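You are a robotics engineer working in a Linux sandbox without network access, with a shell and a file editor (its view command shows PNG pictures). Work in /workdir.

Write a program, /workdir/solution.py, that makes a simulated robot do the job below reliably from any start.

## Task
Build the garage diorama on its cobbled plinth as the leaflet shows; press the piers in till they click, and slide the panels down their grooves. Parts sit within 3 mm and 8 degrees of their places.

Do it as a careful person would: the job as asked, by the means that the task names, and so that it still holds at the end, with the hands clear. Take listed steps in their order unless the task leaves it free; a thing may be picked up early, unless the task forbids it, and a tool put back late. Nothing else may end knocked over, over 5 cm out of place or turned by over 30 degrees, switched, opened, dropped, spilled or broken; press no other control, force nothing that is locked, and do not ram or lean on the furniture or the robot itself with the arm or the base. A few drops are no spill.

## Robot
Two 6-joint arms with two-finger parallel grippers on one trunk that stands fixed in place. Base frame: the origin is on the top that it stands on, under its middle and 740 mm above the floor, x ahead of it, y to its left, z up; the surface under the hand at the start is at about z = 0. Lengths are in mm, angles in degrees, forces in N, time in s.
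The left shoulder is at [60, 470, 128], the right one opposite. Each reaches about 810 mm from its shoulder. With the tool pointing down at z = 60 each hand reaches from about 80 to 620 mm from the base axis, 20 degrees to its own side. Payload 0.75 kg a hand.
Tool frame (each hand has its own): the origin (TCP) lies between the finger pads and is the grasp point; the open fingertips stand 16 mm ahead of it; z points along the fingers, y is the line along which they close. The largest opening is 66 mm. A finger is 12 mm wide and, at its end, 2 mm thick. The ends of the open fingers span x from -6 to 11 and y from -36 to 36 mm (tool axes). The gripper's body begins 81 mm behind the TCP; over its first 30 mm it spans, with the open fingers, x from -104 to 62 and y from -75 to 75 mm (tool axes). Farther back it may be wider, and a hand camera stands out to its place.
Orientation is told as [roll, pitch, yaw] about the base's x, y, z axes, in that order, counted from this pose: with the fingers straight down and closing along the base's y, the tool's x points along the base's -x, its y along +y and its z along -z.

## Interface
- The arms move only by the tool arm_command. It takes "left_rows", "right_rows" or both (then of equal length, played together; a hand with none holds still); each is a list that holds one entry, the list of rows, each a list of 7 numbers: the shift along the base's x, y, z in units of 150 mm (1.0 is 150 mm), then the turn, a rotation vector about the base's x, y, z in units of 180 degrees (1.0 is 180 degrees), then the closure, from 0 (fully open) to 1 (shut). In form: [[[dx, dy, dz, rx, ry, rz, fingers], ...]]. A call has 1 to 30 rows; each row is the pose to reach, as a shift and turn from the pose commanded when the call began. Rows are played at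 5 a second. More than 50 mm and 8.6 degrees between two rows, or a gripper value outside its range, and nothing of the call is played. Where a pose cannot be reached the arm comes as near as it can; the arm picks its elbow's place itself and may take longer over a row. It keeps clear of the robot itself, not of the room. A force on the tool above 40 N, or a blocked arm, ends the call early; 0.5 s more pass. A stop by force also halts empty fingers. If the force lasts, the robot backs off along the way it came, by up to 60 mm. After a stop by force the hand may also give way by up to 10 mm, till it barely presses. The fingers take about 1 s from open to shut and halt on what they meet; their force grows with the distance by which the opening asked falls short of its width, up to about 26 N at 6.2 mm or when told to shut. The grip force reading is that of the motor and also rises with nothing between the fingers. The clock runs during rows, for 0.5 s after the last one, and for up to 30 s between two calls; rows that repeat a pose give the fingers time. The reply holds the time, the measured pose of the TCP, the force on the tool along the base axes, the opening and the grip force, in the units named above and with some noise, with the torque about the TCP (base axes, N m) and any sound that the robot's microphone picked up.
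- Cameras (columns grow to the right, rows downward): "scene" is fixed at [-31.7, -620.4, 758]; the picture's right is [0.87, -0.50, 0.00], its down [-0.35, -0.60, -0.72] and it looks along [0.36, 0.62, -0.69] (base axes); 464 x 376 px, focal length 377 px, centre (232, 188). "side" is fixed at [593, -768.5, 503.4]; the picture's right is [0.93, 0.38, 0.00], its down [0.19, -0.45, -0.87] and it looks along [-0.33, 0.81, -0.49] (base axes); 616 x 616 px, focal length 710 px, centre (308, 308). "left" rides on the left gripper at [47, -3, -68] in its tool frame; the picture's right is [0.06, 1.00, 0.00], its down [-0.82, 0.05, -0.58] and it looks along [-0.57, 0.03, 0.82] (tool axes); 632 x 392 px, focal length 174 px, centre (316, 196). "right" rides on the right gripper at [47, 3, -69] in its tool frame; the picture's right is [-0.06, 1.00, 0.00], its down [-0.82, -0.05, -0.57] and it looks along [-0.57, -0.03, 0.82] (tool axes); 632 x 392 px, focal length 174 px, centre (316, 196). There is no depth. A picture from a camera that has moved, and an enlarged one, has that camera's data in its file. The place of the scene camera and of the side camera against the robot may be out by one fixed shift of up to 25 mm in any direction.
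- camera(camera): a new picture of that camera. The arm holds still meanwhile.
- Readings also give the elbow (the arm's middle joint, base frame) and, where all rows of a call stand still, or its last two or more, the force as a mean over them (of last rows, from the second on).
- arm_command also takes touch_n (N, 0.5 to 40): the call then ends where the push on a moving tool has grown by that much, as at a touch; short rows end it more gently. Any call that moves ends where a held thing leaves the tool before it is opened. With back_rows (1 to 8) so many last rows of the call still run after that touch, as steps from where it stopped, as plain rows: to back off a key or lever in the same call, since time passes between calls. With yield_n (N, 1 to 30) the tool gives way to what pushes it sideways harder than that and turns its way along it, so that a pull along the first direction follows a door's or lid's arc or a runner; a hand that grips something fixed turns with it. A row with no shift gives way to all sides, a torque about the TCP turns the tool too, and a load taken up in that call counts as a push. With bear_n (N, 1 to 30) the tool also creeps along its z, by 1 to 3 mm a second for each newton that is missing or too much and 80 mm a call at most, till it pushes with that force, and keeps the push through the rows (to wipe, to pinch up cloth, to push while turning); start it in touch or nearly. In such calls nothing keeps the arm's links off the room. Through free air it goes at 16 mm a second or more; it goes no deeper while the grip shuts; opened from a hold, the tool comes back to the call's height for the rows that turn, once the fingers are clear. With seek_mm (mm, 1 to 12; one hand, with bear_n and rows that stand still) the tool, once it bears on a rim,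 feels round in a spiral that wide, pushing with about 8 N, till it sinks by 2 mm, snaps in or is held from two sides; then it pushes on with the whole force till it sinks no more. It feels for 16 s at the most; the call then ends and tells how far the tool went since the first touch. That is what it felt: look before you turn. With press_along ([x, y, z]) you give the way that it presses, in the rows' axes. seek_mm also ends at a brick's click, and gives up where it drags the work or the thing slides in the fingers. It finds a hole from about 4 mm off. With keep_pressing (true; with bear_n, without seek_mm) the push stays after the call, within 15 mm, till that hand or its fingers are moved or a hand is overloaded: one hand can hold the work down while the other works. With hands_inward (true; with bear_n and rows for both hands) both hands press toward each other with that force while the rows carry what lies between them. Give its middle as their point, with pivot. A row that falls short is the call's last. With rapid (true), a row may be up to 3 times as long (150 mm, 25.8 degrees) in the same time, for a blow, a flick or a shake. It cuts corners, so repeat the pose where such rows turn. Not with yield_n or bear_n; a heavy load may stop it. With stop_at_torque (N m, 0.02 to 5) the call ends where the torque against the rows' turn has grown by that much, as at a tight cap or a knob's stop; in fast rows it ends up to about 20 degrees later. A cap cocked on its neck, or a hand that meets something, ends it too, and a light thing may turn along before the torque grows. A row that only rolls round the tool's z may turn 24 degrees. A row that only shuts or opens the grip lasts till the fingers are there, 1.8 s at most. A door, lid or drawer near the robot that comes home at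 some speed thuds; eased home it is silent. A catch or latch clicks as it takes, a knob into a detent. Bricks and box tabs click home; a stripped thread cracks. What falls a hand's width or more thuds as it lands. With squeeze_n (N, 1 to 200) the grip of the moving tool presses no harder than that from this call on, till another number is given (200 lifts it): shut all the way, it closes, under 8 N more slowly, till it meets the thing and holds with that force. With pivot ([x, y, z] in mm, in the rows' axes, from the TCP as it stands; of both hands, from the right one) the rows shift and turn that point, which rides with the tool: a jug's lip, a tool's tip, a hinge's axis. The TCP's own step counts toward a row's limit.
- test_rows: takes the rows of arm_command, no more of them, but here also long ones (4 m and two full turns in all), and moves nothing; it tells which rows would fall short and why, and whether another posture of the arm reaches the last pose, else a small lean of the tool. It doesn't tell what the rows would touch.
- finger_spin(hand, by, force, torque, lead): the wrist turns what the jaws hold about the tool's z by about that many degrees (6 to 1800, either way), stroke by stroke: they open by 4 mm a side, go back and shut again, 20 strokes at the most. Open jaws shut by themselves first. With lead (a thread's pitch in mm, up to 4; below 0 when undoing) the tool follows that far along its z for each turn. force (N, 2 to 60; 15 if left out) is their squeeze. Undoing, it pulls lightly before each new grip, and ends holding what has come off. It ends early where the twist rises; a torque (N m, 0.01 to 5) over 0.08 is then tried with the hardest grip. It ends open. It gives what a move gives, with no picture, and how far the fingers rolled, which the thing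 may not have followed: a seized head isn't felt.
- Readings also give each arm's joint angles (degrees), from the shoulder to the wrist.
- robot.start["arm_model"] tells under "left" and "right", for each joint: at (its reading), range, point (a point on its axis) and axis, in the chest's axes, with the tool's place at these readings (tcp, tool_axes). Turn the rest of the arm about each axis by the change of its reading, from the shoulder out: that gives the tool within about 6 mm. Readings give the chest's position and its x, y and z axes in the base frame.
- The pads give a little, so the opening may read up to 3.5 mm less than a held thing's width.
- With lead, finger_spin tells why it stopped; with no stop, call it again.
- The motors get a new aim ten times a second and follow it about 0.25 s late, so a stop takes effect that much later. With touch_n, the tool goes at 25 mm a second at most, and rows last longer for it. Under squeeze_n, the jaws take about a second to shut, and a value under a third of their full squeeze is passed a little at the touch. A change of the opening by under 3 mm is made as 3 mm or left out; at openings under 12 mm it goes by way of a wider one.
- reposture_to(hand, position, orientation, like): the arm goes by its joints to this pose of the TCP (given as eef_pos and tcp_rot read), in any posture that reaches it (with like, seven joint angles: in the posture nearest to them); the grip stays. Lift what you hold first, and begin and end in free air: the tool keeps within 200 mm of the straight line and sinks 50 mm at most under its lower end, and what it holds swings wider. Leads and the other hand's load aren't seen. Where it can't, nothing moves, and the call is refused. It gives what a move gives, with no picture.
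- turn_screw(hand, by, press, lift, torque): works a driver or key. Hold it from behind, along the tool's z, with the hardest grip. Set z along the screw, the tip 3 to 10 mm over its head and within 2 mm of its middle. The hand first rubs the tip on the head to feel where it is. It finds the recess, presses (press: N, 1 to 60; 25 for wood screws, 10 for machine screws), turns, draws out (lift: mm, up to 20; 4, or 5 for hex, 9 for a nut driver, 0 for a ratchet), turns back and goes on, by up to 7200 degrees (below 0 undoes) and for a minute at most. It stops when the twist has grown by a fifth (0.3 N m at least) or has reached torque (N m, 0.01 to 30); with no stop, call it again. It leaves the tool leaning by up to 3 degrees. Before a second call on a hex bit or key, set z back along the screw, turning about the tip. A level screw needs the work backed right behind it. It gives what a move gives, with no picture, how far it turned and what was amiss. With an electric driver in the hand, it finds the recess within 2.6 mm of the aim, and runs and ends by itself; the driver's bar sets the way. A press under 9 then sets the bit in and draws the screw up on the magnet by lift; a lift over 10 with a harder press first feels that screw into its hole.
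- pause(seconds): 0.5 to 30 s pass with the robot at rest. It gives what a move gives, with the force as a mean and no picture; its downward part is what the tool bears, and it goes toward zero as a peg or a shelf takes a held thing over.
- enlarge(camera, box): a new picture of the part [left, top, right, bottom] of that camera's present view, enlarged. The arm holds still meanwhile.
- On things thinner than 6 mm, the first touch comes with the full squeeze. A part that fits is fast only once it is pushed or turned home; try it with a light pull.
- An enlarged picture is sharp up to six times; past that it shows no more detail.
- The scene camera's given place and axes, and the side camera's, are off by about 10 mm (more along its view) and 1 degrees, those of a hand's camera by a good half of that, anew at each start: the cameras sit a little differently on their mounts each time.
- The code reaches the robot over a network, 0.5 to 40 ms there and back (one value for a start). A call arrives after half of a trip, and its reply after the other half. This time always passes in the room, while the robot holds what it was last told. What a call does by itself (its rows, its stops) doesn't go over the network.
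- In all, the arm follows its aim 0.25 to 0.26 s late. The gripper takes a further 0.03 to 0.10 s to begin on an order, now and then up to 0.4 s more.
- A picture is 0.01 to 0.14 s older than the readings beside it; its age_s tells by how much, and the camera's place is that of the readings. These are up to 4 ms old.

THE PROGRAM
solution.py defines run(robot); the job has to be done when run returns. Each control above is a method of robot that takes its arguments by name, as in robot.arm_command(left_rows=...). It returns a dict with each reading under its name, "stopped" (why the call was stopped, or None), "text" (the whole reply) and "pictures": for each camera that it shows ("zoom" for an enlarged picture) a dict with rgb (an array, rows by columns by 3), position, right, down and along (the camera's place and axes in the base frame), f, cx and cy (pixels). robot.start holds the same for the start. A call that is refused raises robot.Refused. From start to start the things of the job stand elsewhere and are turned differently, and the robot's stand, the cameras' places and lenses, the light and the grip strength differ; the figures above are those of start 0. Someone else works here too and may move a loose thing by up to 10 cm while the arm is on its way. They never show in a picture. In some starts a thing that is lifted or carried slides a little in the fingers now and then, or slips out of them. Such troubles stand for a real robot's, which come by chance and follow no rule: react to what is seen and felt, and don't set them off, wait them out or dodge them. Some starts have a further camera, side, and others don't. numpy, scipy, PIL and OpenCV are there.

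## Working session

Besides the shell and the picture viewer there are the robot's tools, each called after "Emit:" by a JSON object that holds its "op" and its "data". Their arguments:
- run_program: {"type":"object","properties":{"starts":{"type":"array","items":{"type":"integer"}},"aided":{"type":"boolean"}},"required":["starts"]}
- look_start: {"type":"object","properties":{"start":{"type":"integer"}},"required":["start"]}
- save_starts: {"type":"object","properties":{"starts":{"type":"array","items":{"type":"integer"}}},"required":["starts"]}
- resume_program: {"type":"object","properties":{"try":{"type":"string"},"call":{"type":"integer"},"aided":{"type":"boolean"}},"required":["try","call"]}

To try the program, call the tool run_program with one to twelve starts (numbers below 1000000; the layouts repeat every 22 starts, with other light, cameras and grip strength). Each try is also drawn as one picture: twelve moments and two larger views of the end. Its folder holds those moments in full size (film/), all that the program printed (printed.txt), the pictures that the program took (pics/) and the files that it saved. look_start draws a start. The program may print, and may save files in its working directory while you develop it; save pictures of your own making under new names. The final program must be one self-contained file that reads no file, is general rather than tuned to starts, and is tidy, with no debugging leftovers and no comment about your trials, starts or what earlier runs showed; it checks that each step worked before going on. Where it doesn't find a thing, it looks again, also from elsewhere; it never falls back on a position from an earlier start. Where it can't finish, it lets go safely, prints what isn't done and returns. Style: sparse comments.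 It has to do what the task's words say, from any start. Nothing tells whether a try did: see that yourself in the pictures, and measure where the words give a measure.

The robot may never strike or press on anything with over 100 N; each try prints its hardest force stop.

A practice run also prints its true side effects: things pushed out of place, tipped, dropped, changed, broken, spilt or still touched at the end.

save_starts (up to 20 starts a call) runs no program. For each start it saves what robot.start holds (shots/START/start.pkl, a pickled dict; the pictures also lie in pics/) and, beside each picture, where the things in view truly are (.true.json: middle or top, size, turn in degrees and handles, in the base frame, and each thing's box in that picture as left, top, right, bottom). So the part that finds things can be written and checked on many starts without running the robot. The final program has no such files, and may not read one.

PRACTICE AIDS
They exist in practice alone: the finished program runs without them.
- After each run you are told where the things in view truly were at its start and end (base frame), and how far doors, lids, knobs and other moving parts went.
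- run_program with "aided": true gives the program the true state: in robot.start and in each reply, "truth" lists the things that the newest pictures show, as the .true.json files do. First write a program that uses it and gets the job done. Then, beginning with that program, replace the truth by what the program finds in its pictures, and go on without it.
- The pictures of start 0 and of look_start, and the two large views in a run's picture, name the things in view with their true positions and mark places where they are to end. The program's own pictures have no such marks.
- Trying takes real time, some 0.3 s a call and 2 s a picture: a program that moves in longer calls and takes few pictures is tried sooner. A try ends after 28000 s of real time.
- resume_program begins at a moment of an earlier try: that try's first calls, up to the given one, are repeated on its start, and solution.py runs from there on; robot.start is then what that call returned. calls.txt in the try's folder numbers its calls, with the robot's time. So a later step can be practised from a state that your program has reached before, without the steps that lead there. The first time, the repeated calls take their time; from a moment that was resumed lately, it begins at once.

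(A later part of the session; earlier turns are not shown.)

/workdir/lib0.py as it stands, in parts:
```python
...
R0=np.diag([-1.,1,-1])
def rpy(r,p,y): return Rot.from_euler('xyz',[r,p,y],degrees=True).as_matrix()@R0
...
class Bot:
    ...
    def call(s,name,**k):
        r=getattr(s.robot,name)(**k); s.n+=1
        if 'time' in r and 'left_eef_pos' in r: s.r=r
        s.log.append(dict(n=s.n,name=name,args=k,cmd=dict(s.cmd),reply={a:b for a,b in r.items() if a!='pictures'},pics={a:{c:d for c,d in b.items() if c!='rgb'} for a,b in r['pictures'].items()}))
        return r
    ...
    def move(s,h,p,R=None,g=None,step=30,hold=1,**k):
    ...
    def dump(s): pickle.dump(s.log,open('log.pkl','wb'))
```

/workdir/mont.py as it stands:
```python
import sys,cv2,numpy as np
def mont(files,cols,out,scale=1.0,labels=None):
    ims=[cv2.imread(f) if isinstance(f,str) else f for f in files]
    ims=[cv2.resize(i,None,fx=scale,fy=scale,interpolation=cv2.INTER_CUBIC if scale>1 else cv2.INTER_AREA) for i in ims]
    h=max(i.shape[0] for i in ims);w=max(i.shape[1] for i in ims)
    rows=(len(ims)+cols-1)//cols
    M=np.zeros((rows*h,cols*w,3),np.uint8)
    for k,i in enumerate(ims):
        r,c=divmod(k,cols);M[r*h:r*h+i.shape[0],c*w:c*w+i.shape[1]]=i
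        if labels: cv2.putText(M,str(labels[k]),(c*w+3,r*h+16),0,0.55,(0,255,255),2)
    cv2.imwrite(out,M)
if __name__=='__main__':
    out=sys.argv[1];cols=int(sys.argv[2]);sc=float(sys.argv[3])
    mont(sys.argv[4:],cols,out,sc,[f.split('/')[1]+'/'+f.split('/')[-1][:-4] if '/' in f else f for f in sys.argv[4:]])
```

```bash
cd /workdir; ls runs/005_start2; python3 mont.py v/a.png 3 1 runs/005_start2/pics/0{02,03,04,05,06,08,09,11,12,13,17,18}*.png; python3 mont.py v/b.png 3 1 runs/005_start2/pics/0{21,22,23,25,26,27,28,31,32,35,38,40}*.png
```

```text
calls.txt
film
film.png
log.pkl
pics
printed.txt
solution.py[ WARN:0@0.043] global loadsave.cpp:275 findDecoder imread_('runs/005_start2/pics/011*.png'): can't open/read file: check file path/integrity
Traceback (most recent call last):
  File "/workdir/mont.py", line 14, in <module>
    mont(sys.argv[4:],cols,out,sc,[f.split('/')[1]+'/'+f.split('/')[-1][:-4] if '/' in f else f for f in sys.argv[4:]])
    ~~~~^^^^^^^^^^^^^^^^^^^^^^^^^^^^^^^^^^^^^^^^^^^^^^^^^^^^^^^^^^^^^^^^^^^^^^^^^^^^^^^^^^^^^^^^^^^^^^^^^^^^^^^^^^^^^^^
  File "/workdir/mont.py", line 4, in mont
    ims=[cv2.resize(i,None,fx=scale,fy=scale,interpolation=cv2.INTER_CUBIC if scale>1 else cv2.INTER_AREA) for i in ims]
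         ~~~~~~~~~~^^^^^^^^^^^^^^^^^^^^^^^^^^^^^^^^^^^^^^^^^^^^^^^^^^^^^^^^^^^^^^^^^^^^^^^^^^^^^^^^^^^^^^^
cv2.error: OpenCV(4.12.0) /io/opencv/modules/imgproc/src/resize.cpp:4208: error: (-215:Assertion failed) !ssize.empty() in function 'resize'

[ WARN:0@0.004] global loadsave.cpp:275 findDecoder imread_('runs/005_start2/pics/021*.png'): can't open/read file: check file path/integrity
[ WARN:0@0.004] global loadsave.cpp:275 findDecoder imread_('runs/005_start2/pics/022*.png'): can't open/read file: check file path/integrity
[ WARN:0@0.016] global loadsave.cpp:275 findDecoder imread_('runs/005_start2/pics/026*.png'): can't open/read file: check file path/integrity
[ WARN:0@0.028] global loadsave.cpp:275 findDecoder imread_('runs/005_start2/pics/031*.png'): can't open/read file: check file path/integrity
[ WARN:0@0.034] global loadsave.cpp:275 findDecoder imread_('runs/005_start2/pics/035*.png'): can't open/read file: check file path/integrity
Traceback (most recent call last):
  File "/workdir/mont.py", line 14, in <module>
    mont(sys.argv[4:],cols,out,sc,[f.split('/')[1]+'/'+f.split('/')[-1][:-4] if '/' in f else f for f in sys.argv[4:]])
    ~~~~^^^^^^^^^^^^^^^^^^^^^^^^^^^^^^^^^^^^^^^^^^^^^^^^^^^^^^^^^^^^^^^^^^^^^^^^^^^^^^^^^^^^^^^^^^^^^^^^^^^^^^^^^^^^^^^
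  File "/workdir/mont.py", line 4, in mont
    ims=[cv2.resize(i,None,fx=scale,fy=scale,interpolation=cv2.INTER_CUBIC if scale>1 else cv2.INTER_AREA) for i in ims]
         ~~~~~~~~~~^^^^^^^^^^^^^^^^^^^^^^^^^^^^^^^^^^^^^^^^^^^^^^^^^^^^^^^^^^^^^^^^^^^^^^^^^^^^^^^^^^^^^^^
cv2.error: OpenCV(4.12.0) /io/opencv/modules/imgproc/src/resize.cpp:4208: error: (-215:Assertion failed) !ssize.empty() in function 'resize'
```

View /workdir/v/a.png

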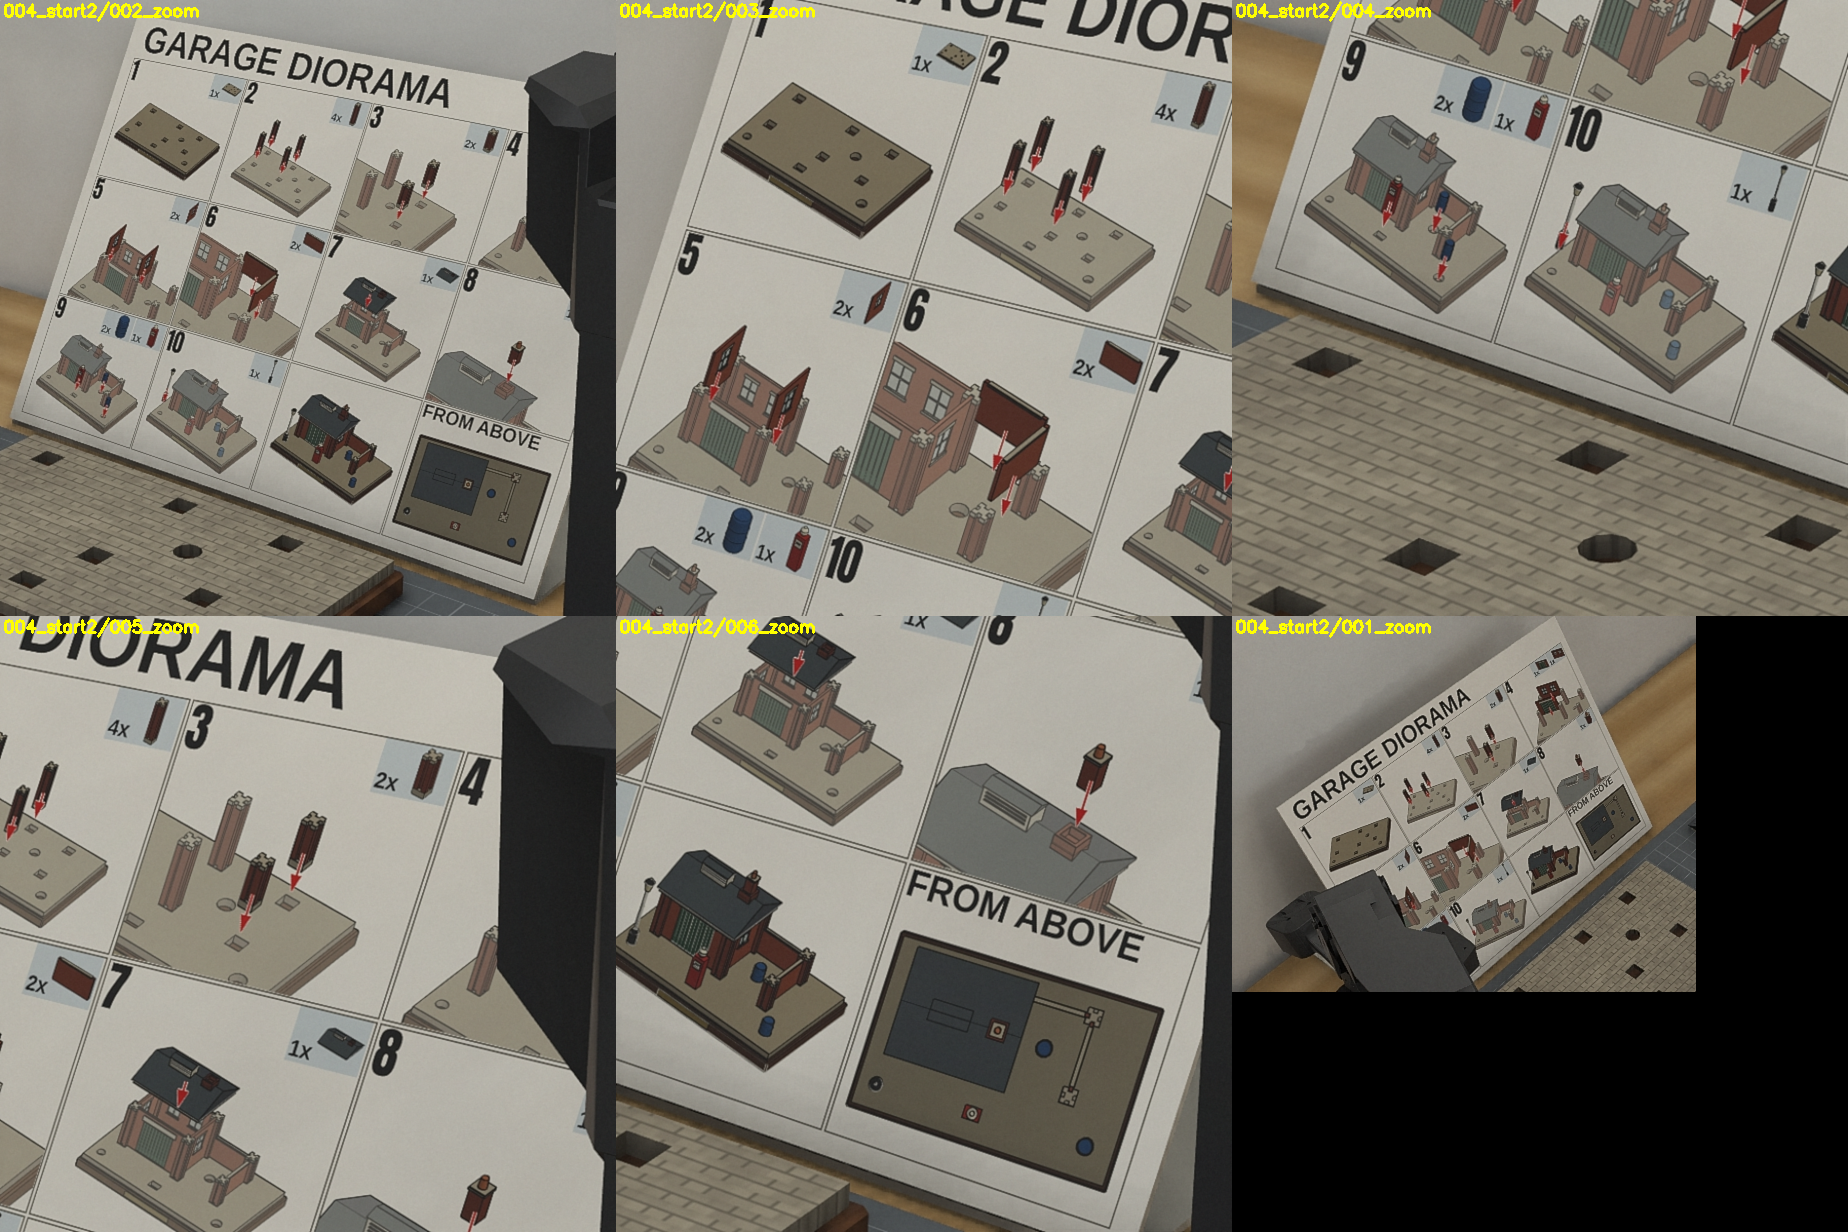

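View /workdir/v/b.png

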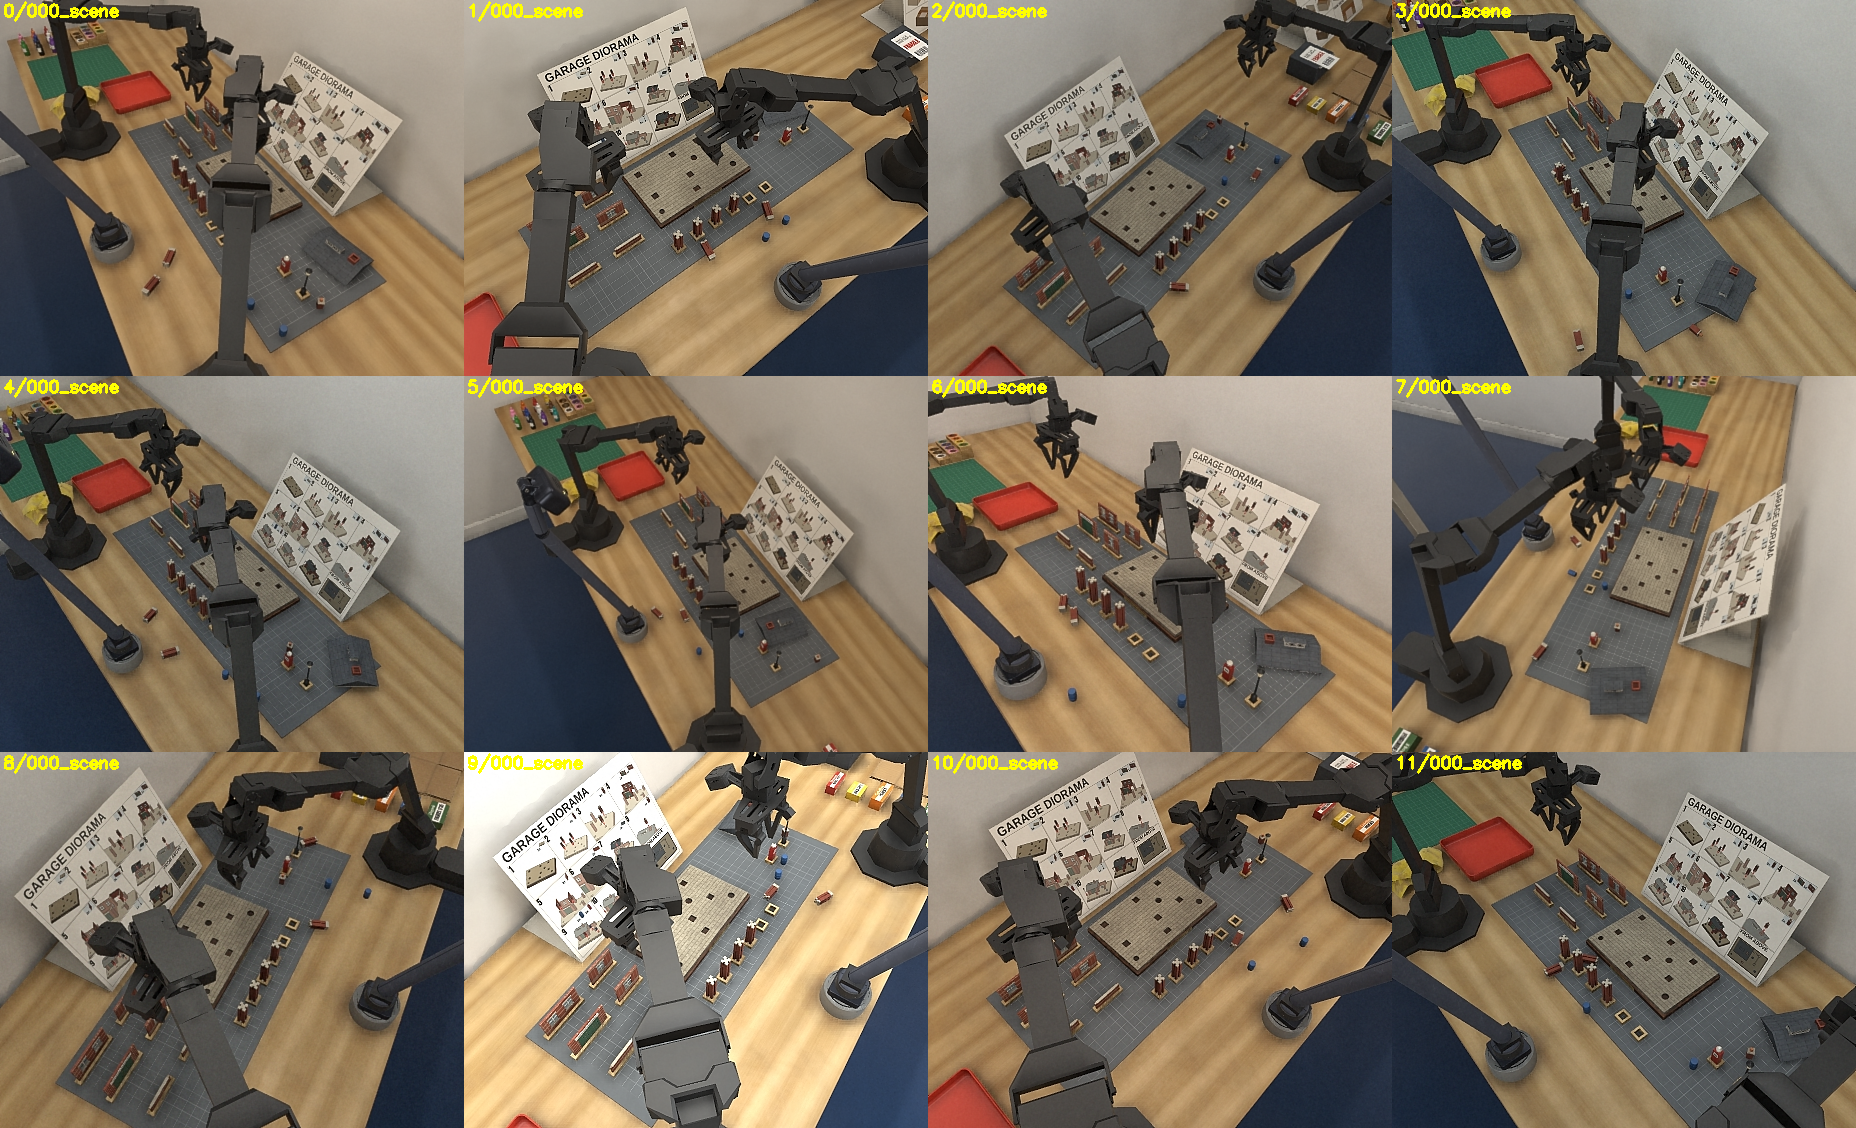

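```bash
cd /workdir; ls runs/005_start2/pics/*.png | xargs -n1 basename | tr '\n' ' '; df -h . | tail -1; du -sh runs shots
```

```text
000_left.png 000_right.png 000_scene.png 000_side.png 002_left.png 003_zoom.png 004_zoom.png 005_zoom.png 006_zoom.png 008_left.png 009_zoom.png 012_left.png 013_zoom.png 014_zoom.png 015_zoom.png 017_left.png 018_zoom.png 019_zoom.png 023_right.png 024_zoom.png 025_zoom.png 027_right.png 028_zoom.png 029_zoom.png 030_zoom.png 032_right.png 033_zoom.png 034_zoom.png 037_right.png 038_zoom.png 040_right.png 041_zoom.png 042_zoom.png 043_zoom.png /dev/vda        252G  1.6G   80G   2% /
27M	runs
182M	shots
```

```bash
cd /workdir; rm v/*.png; python3 mont.py v/a.png 3 1 runs/005_start2/pics/0{02,03,04,05,06,08,09,12,13,14,18,19}*.png; python3 mont.py v/b.png 3 1 runs/005_start2/pics/0{23,24,25,27,28,29,30,33,34,38,41,43}*.png
```

```text
(no output)
```

View /workdir/v/a.png

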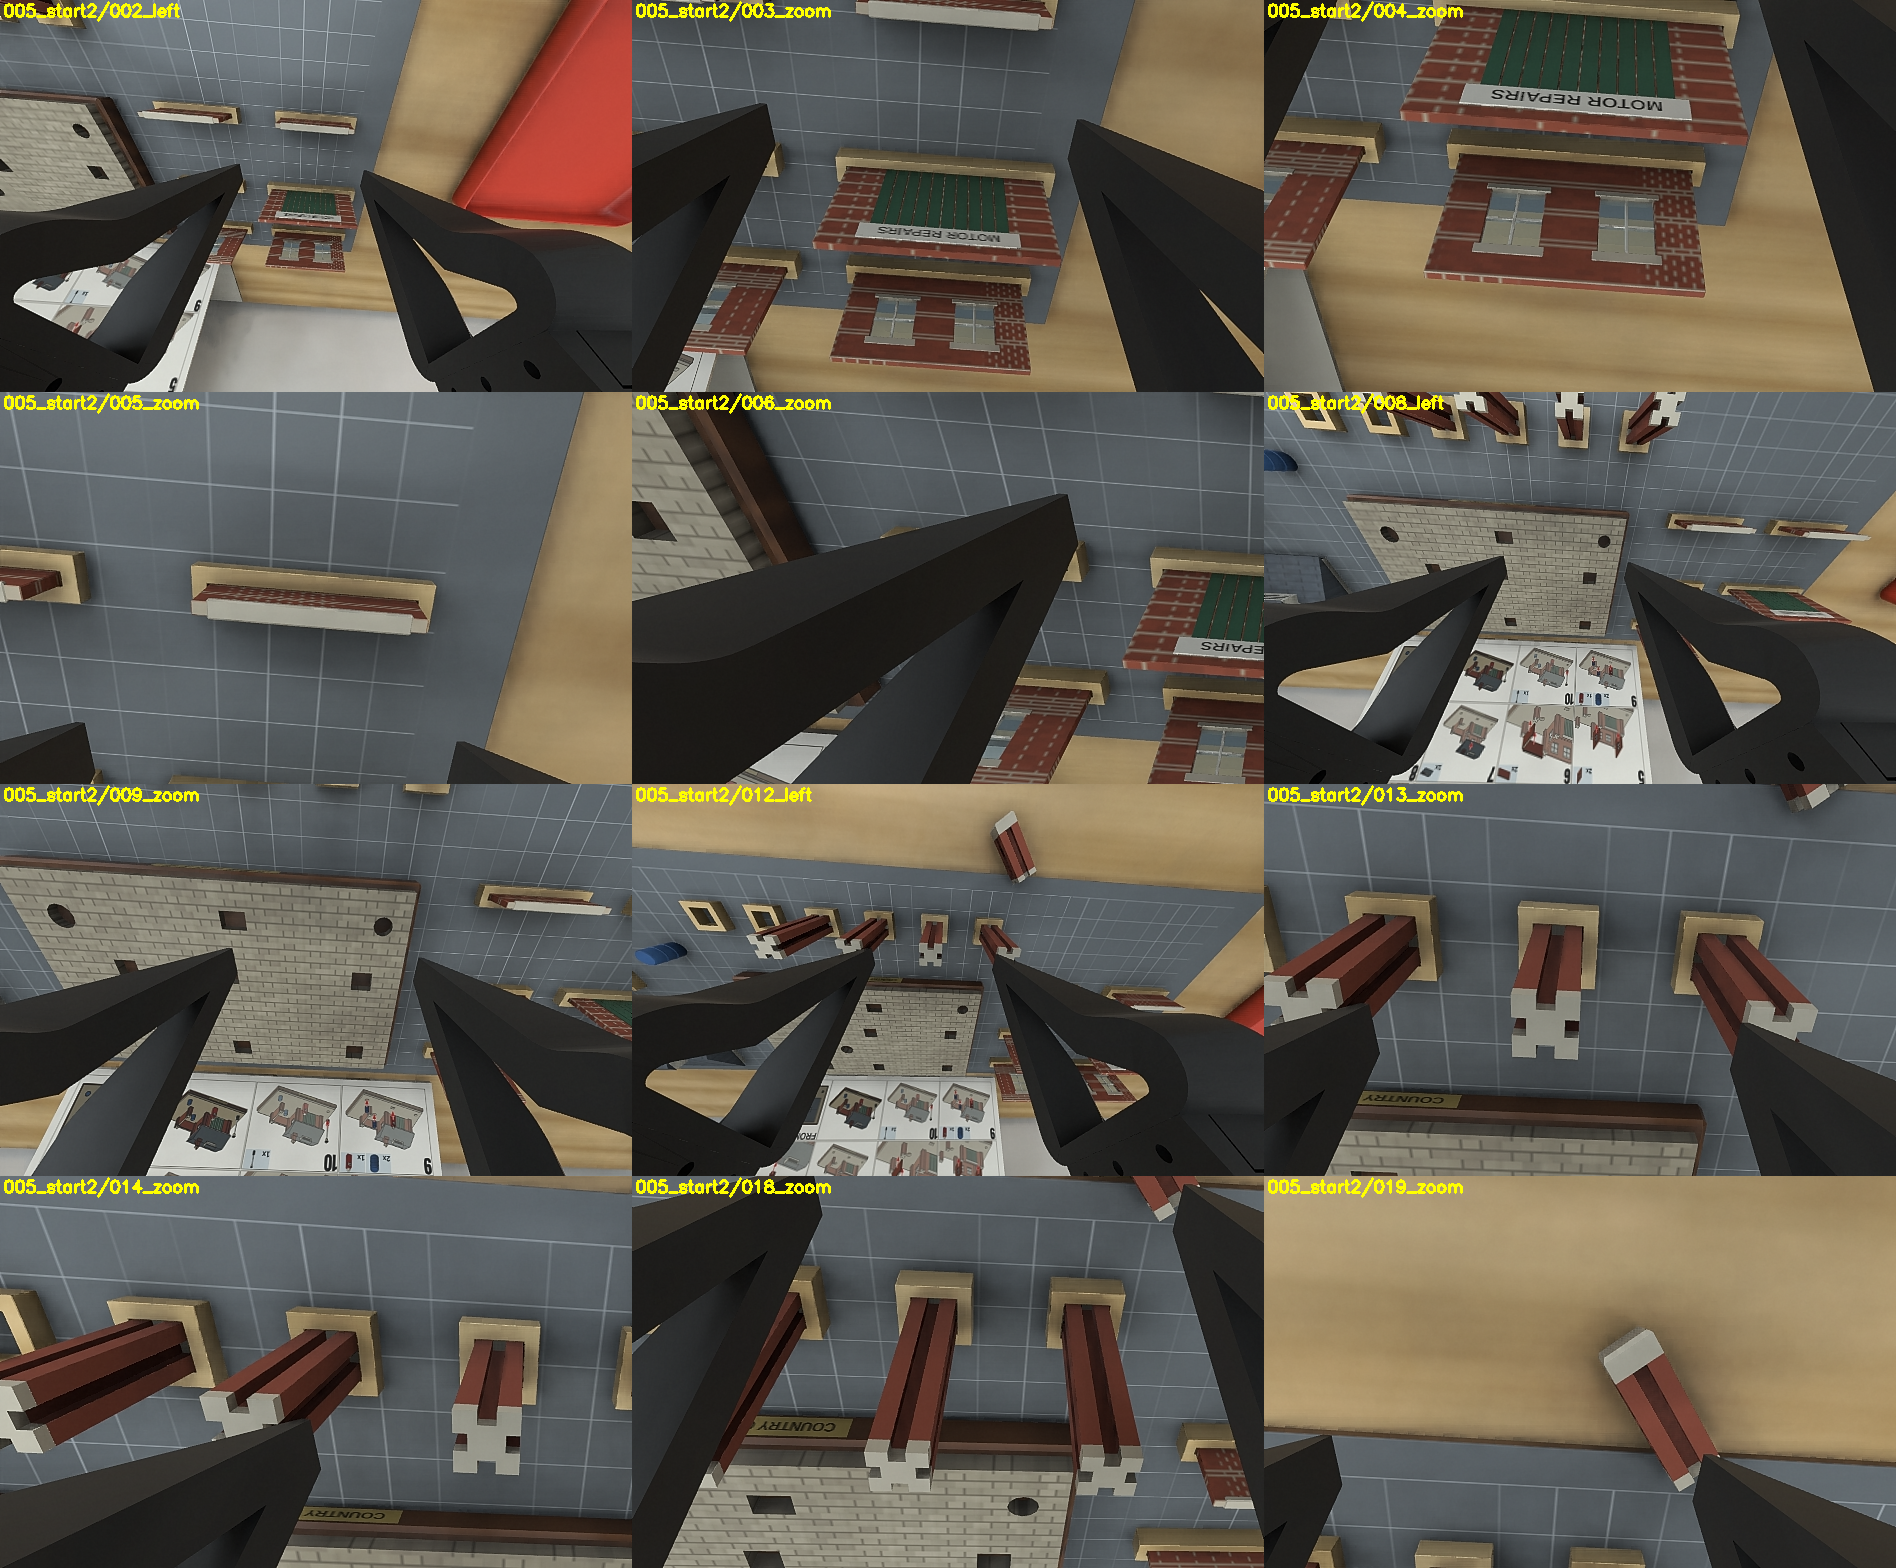

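View /workdir/v/b.png

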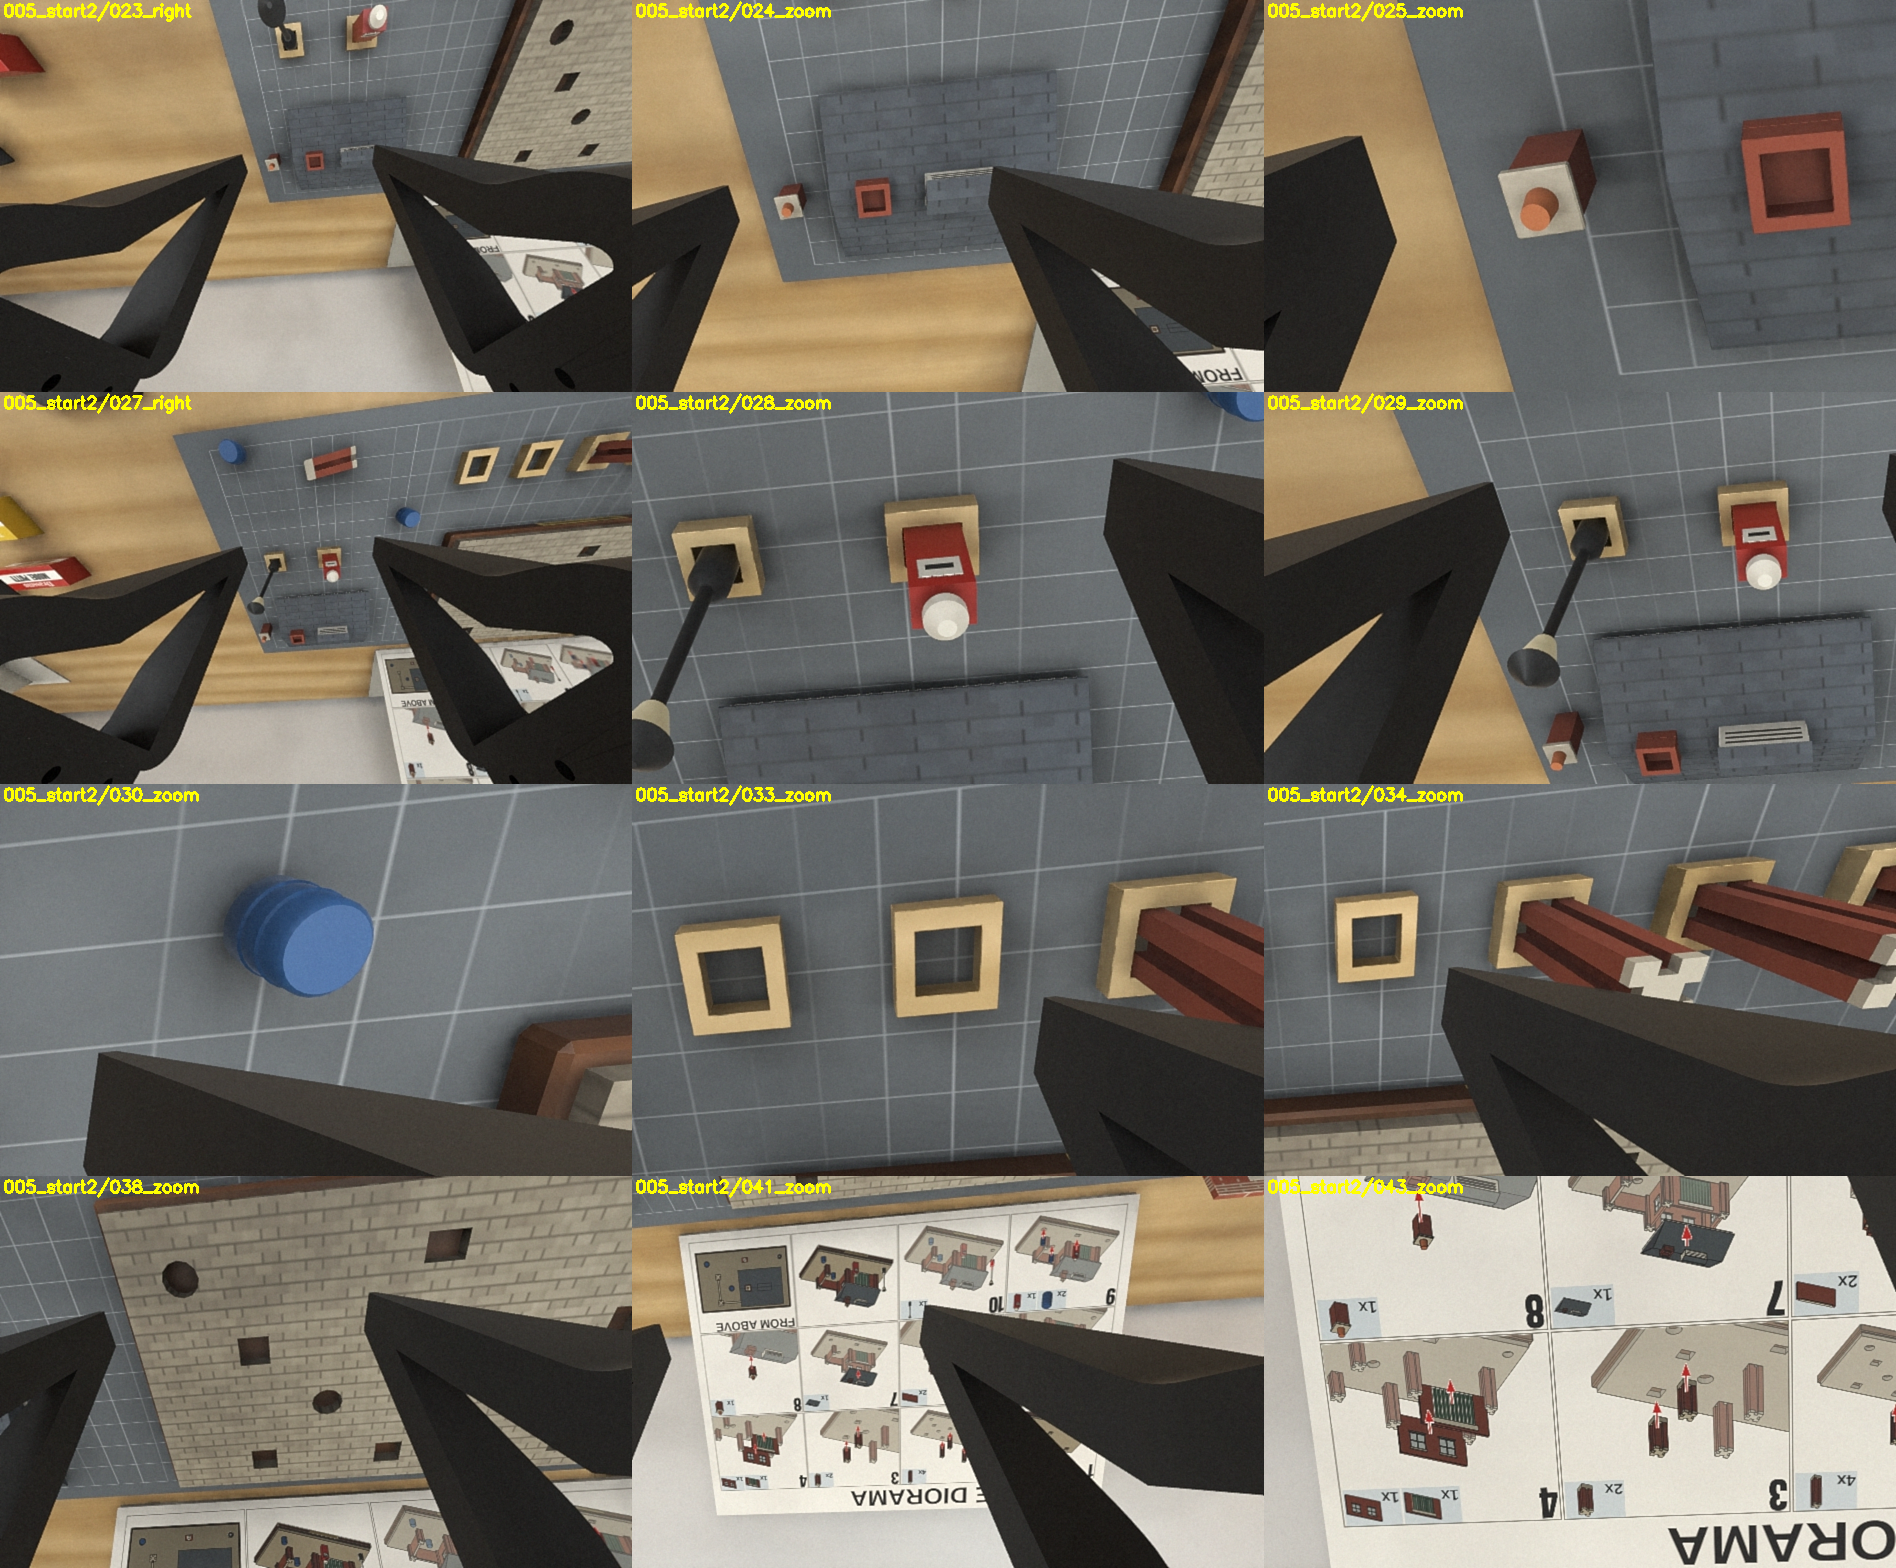

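```bash
cd /workdir
cat > vis0.py <<'E'
import numpy as np, cv2, json, glob, pickle
from scipy.spatial.transform import Rotation as Rot
def rv(v): return cv2.Rodrigues(np.asarray(v,float))[0]
def logR(R): return Rot.from_matrix(R).as_rotvec()
def ortho(R):
    u,_,vt=np.linalg.svd(R); return u@vt
class Pic:
    def __init__(s,d):
        s.rgb=d['rgb']; s.f=d['f']; s.c=np.array([d['cx'],d['cy']],float)
        s.R=ortho(np.array([d['right'],d['down'],d['along']],float).T); s.t=np.array(d['position'],float)
        s.R0,s.t0=s.R.copy(),s.t.copy()
    def rays(s,uv): return np.c_[(np.asarray(uv,float)+0.5-s.c)/s.f,np.ones(len(uv))]
    def proj(s,X):
        q=(np.asarray(X,float)-s.t)@s.R
        return q[...,:2]/q[...,2:]*s.f+s.c-0.5
    def hit(s,uv,z):
        d=s.rays(uv)@s.R.T
        return s.t+d*((z-s.t[2])/d[:,2:])
def load(f):
    d=json.load(open(f[:-4]+'.json')); d['rgb']=cv2.imread(f)[...,::-1].copy(); return Pic(d)
def rectify(p,z,x0,x1,y0,y1,s):
    # picture up = +x, picture left = +y
    xs=x1-(np.arange(int((x1-x0)*s))+.5)/s; ys=y1-(np.arange(int((y1-y0)*s))+.5)/s
    X=np.stack(np.broadcast_arrays(xs[:,None],ys[None,:],z*1.0),-1)
    uv=p.proj(X).astype(np.float32); uv[((X-p.t)@p.R[:,2])<1]=-1
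    return cv2.remap(p.rgb,uv[...,0],uv[...,1],cv2.INTER_CUBIC)
def ridges(p,sig=1.0):
    rgb=p.rgb.astype(np.float32)
    g=cv2.GaussianBlur(np.log(rgb.mean(2)+8),(0,0),sig)
    gx=cv2.Sobel(g,-1,1,0,ksize=1)/2;gy=cv2.Sobel(g,-1,0,1,ksize=1)/2
    xx=cv2.Sobel(g,-1,2,0,ksize=1);yy=cv2.Sobel(g,-1,0,2,ksize=1);xy=cv2.Sobel(gx,-1,0,1,ksize=1)/2
    lam=(xx+yy)/2-np.sqrt(((xx-yy)/2)**2+xy**2)
    a=cv2.GaussianBlur(-lam*(yy-xx),(0,0),2);b=cv2.GaussianBlur(lam*2*xy,(0,0),2)
    th=0.5*np.arctan2(b,a); nx,ny=np.cos(th),np.sin(th)
    t=-(gx*nx+gy*ny)/np.minimum(lam,-1e-6)
    sm=cv2.blur(rgb,(7,7)); sd=np.sqrt(np.maximum(cv2.blur(g*g,(7,7))-cv2.blur(g,(7,7))**2,0))
    ok=(lam<-0.008)&(np.abs(t)<0.55)&(sd<0.12)&(sm[...,2]>0.9*sm[...,0])&(sm[...,2]<1.5*sm[...,0])&(sm.mean(2)>50)
    ok[:3]=ok[-3:]=False;ok[:,:3]=ok[:,-3:]=False
    v,u=np.nonzero(ok)
    n=np.c_[nx[ok],ny[ok]]
    return np.c_[u,v]+n*t[ok][:,None],n,-lam[ok]
def grid_fit(p,pitch=20.,z=5.,verbose=False,off=(0,0)):
    uv,n,w=ridges(p)
    r=p.rays(uv); m=np.cross(r,np.c_[-n[:,1],n[:,0],np.zeros(len(n))]); m/=np.linalg.norm(m,axis=1)[:,None]
    R=p.R.copy()
    for sc in (0.12,0.08,0.05,0.04,0.03,0.03,0.03):
        M=m@R.T; d=r@R.T
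        k=(np.abs(M[:,1])<np.abs(M[:,0])).astype(int); e=M[np.arange(len(M)),k]
        J=np.cross(M,np.eye(3)[k]); ww=(d[:,2]<-0.4*np.linalg.norm(d,axis=1))/(1+(e/sc)**2)**2
        R=rv(-np.linalg.solve((J.T*ww)@J+1e-3*np.eye(3),(J.T*ww)@e))@R
    keep=ww>0.25; r=r[keep];k=1-k[keep];uv=uv[keep];n=n[keep]
    d=r@R.T; s=-d[np.arange(len(d)),k]/d[:,2]; wt=1/(1+(d[:,0]**2+d[:,1]**2)/d[:,2]**2)
    hs=(p.t[2]-z)*np.exp(np.linspace(-.2,.2,161))
    E=np.exp(2j*np.pi*hs[:,None]*s[None]/pitch)*wt
    A=np.stack([E[:,k==0].sum(1),E[:,k==1].sum(1)],1); i=np.abs(A).sum(1).argmax()
    t=p.t.copy(); t[2]=z+hs[i]; off=np.array(off,float)
    ph=off-np.angle(A[i])/2/np.pi*pitch; t[:2]=ph+np.round((t[:2]-ph)/pitch)*pitch
    ar=np.arange(len(r))
    for sc in (3,2,1.5,1,.7,.5,.4,.4):
        d=r@R.T; X=t+d*((z-t[2])/d[:,2:]); L=X.copy(); L[ar,k]=np.round((X[ar,k]-off[k])/pitch)*pitch+off[k]
        q=(L-t)@R; u=q[:,:2]/q[:,2:]*p.f+p.c-.5
        dr=np.eye(3)[1-k]@R; tg=dr[:,:2]-q[:,:2]/q[:,2:]*dr[:,2:]; nn=np.c_[-tg[:,1],tg[:,0]]/np.linalg.norm(tg,axis=1)[:,None]
        e=((u-uv)*nn).sum(1)
        g=np.c_[nn,-(nn*q[:,:2]).sum(1)/q[:,2]]*(p.f/q[:,2:])@R.T
        J=np.c_[-g,np.cross(g,L-t)]; ww=1/(1+(e/sc)**2)**2
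        H=(J.T*ww)@J; dx=-np.linalg.solve(H,(J.T*ww)@e); t=t+dx[:3]; R=rv(dx[3:])@R
    p.R,p.t=R,t
    return dict(n=len(e),inl=(np.abs(e)<.7).mean(),rms=np.sqrt((ww*e*e).sum()/ww.sum()),X=X[np.abs(e)<.7],e=e,uv=uv)
E
cat > t1.py <<'E'
from vis0 import *
from mont import mont
ims=[]
for f in sorted(glob.glob('runs/005_start2/pics/*t.png')):
    p=load(f); o=grid_fit(p)
    print(f[-13:],o['n'],round(o['inl'],2),round(o['rms'],2),p.t0,(p.t-p.t0).round(1),np.degrees(logR(p.R@p.R0.T)).round(2))
    if f[-13:-4] in('/002_left','/012_left','023_right','027_right'):
        im=rectify(p,5,150,560,-470,470,1.0)[...,::-1].copy(); ims.append(im)
mont(ims,2,'v/a.png')
E
python3 t1.py
```

```text
/000_left.png 1709 0.7 0.24 [258.8 373.7 394. ] [-0.9 10.3  8.7] [-1.29  2.35 -1.35]
000_right.png 1158 0.74 0.15 [ 347.8 -467.5  271.6] [-15.2 -12.3  -3. ] [ 2.37  0.35 -1.89]
/002_left.png 2179 0.9 0.18 [279.7 367.1 199.4] [-24.5  12.3   2.4] [-2.02  1.84  0.5 ]
/008_left.png 3455 0.45 0.25 [279.7  98.5 214.2] [ 0.8 -9.9 -1.5] [ 0.67  4.3  -0.19]
/012_left.png 1946 0.39 0.25 [190.7  97.6 190.1] [-1.1 -5.7 -9.1] [1.77 3.48 0.42]
/017_left.png 964 0.18 0.29 [120.3 117.8 162.7] [ 5.5  6.4 16.2] [2.33 3.05 1.1 ]
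023_right.png 1314 0.73 0.19 [ 349.1 -329.2  237.9] [-10.6 -12.2   1. ] [ 1.62  2.06 -1.98]
027_right.png 1843 0.76 0.17 [ 223.3 -287.2  219. ] [-15.3 -11.2   1.6] [ 1.01  1.5  -2.19]
032_right.png 1477 0.53 0.22 [181.4 -99.7 196.8] [ 6.6 -3.8 -0.7] [-2.23  1.93 -2.39]
037_right.png 3154 0.68 0.19 [290.7 -58.4 195.2] [  8.9 -13.5   2.1] [ 0.57  2.66 -1.84]
040_right.png 827 0.39 0.29 [261.1 -53.4 261.7] [-7.4 -4.6 -2.7] [ 1.87 -3.2   1.11]
```

View /workdir/v/a.png

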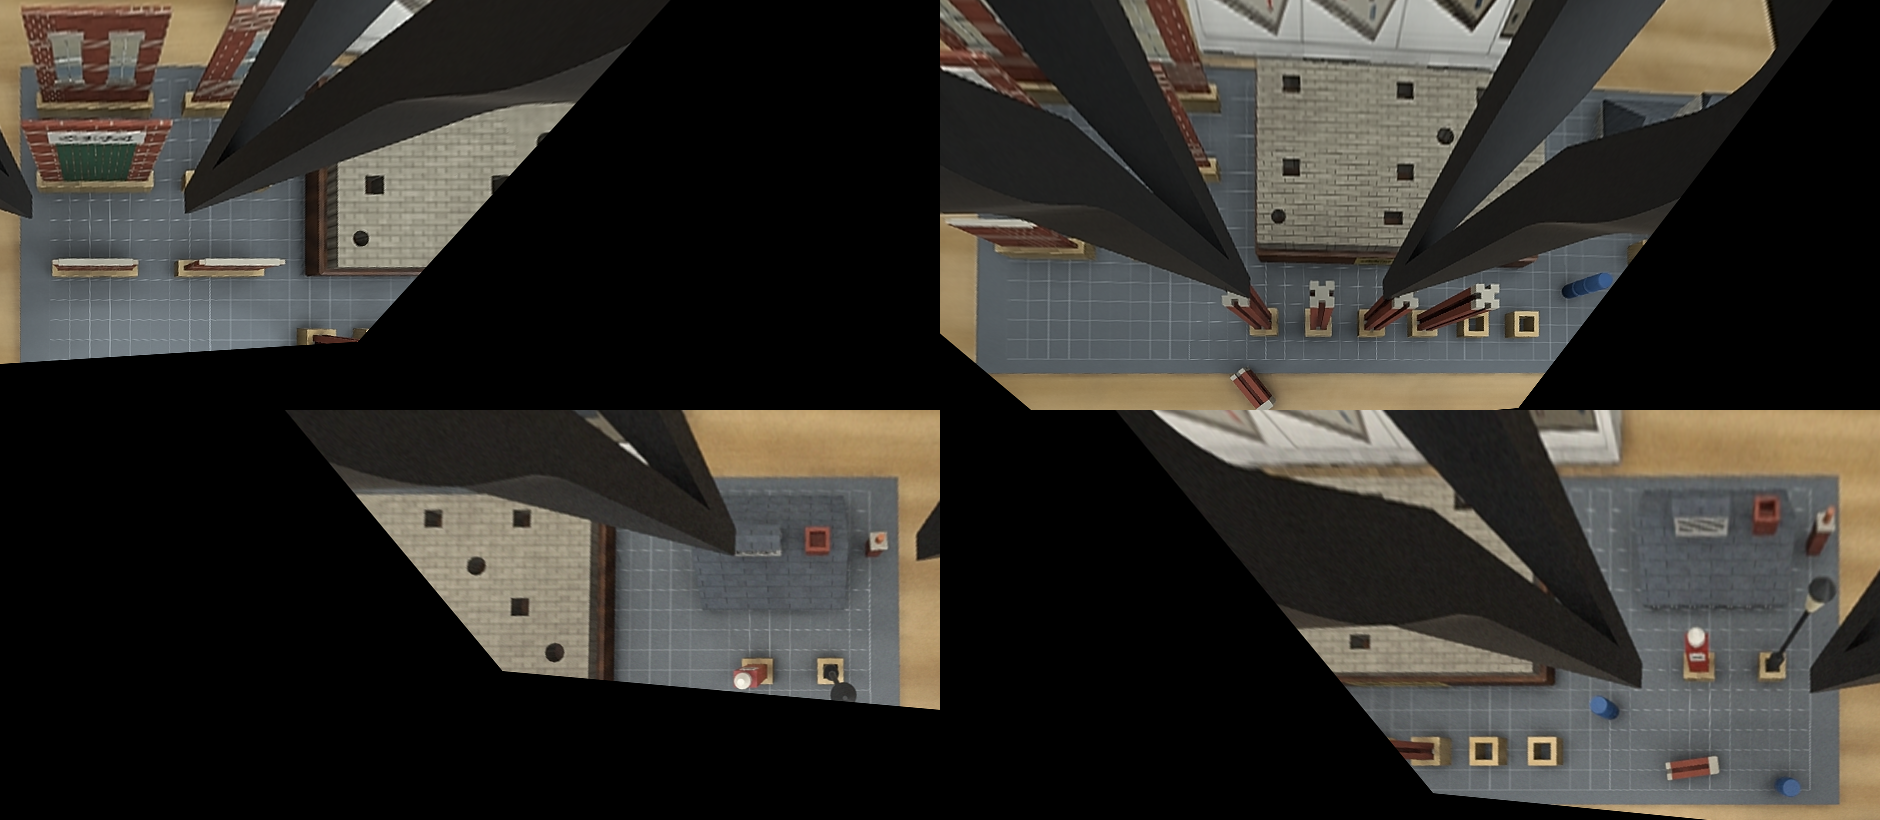

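```bash
cd /workdir; cat >> lib0.py <<'E'
import json
def big(b,h,name,z=4,tiles=None):
    W,H=632,392; M=np.zeros((H*z,W*z,3),np.uint8)
    for i in range(z):
        for j in range(z):
            if tiles and not tiles(i,j): continue
            p=b.call('enlarge',camera=h,box=[j*W/z,i*H/z,(j+1)*W/z,(i+1)*H/z])['pictures']['zoom']
            M[i*H:(i+1)*H,j*W:(j+1)*W]=p['rgb']
            if name=='m00': print(i,j,p['f'],p['cx']+j*W,p['cy']+i*H,p['position'],p['along'])
            d=dict(f=p['f'],cx=p['cx']+j*W,cy=p['cy']+i*H,**{k:[float(x) for x in p[k]] for k in('position','right','down','along')})
    d['hand']=h; d['q']=b.r[h+'_joint angles']; d['tcp']=b.r[h+'_eef_pos']; d['rot']=b.r[h+'_tcp_rot']; d['width']=b.r[h+'_width']
    cv2.imwrite(name+'.png',M[...,::-1]); json.dump(d,open(name+'.json','w'))
E
cat > e2.py <<'E'
def run(robot):
    b=Bot(robot); k=[0]
    def look(h,p,R,z=4):
        b.move(h,p,R); b.call('pause',seconds=1)
        big(b,h,'m%02d'%k[0],z,lambda i,j:i<3); k[0]+=1
    look('left',[400,370,230],rpy(0,15,0))
    look('left',[330,300,130],rpy(0,0,0))
    look('left',[330,300,150],rpy(0,-10,-90))
    look('left',[400,130,200],rpy(0,15,0))
    look('left',[380,100,130],rpy(0,0,-90))
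    look('left',[330,60,130],rpy(0,0,0))
    look('left',[250,80,130],rpy(0,0,0))
    look('left',[200,170,70],rpy(0,-10,-60))
    b.move('left',[250,250,200]);b.move('left',[300,350,250],rpy(0,0,0))
    look('right',[440,-290,130],rpy(0,0,0))
    look('right',[430,-330,140],rpy(0,0,90))
    look('right',[280,-290,150],rpy(0,0,0))
    look('right',[230,-270,60],rpy(0,0,0))
    b.move('right',[230,-230,150])
    look('right',[230,-100,130],rpy(0,0,0))
    look('right',[380,-60,130],rpy(0,0,90))
    look('right',[390,-60,200],rpy(0,15,0))
    b.dump()
E
cat lib0.py e2.py > solution.py
```

```text
(no output)
```

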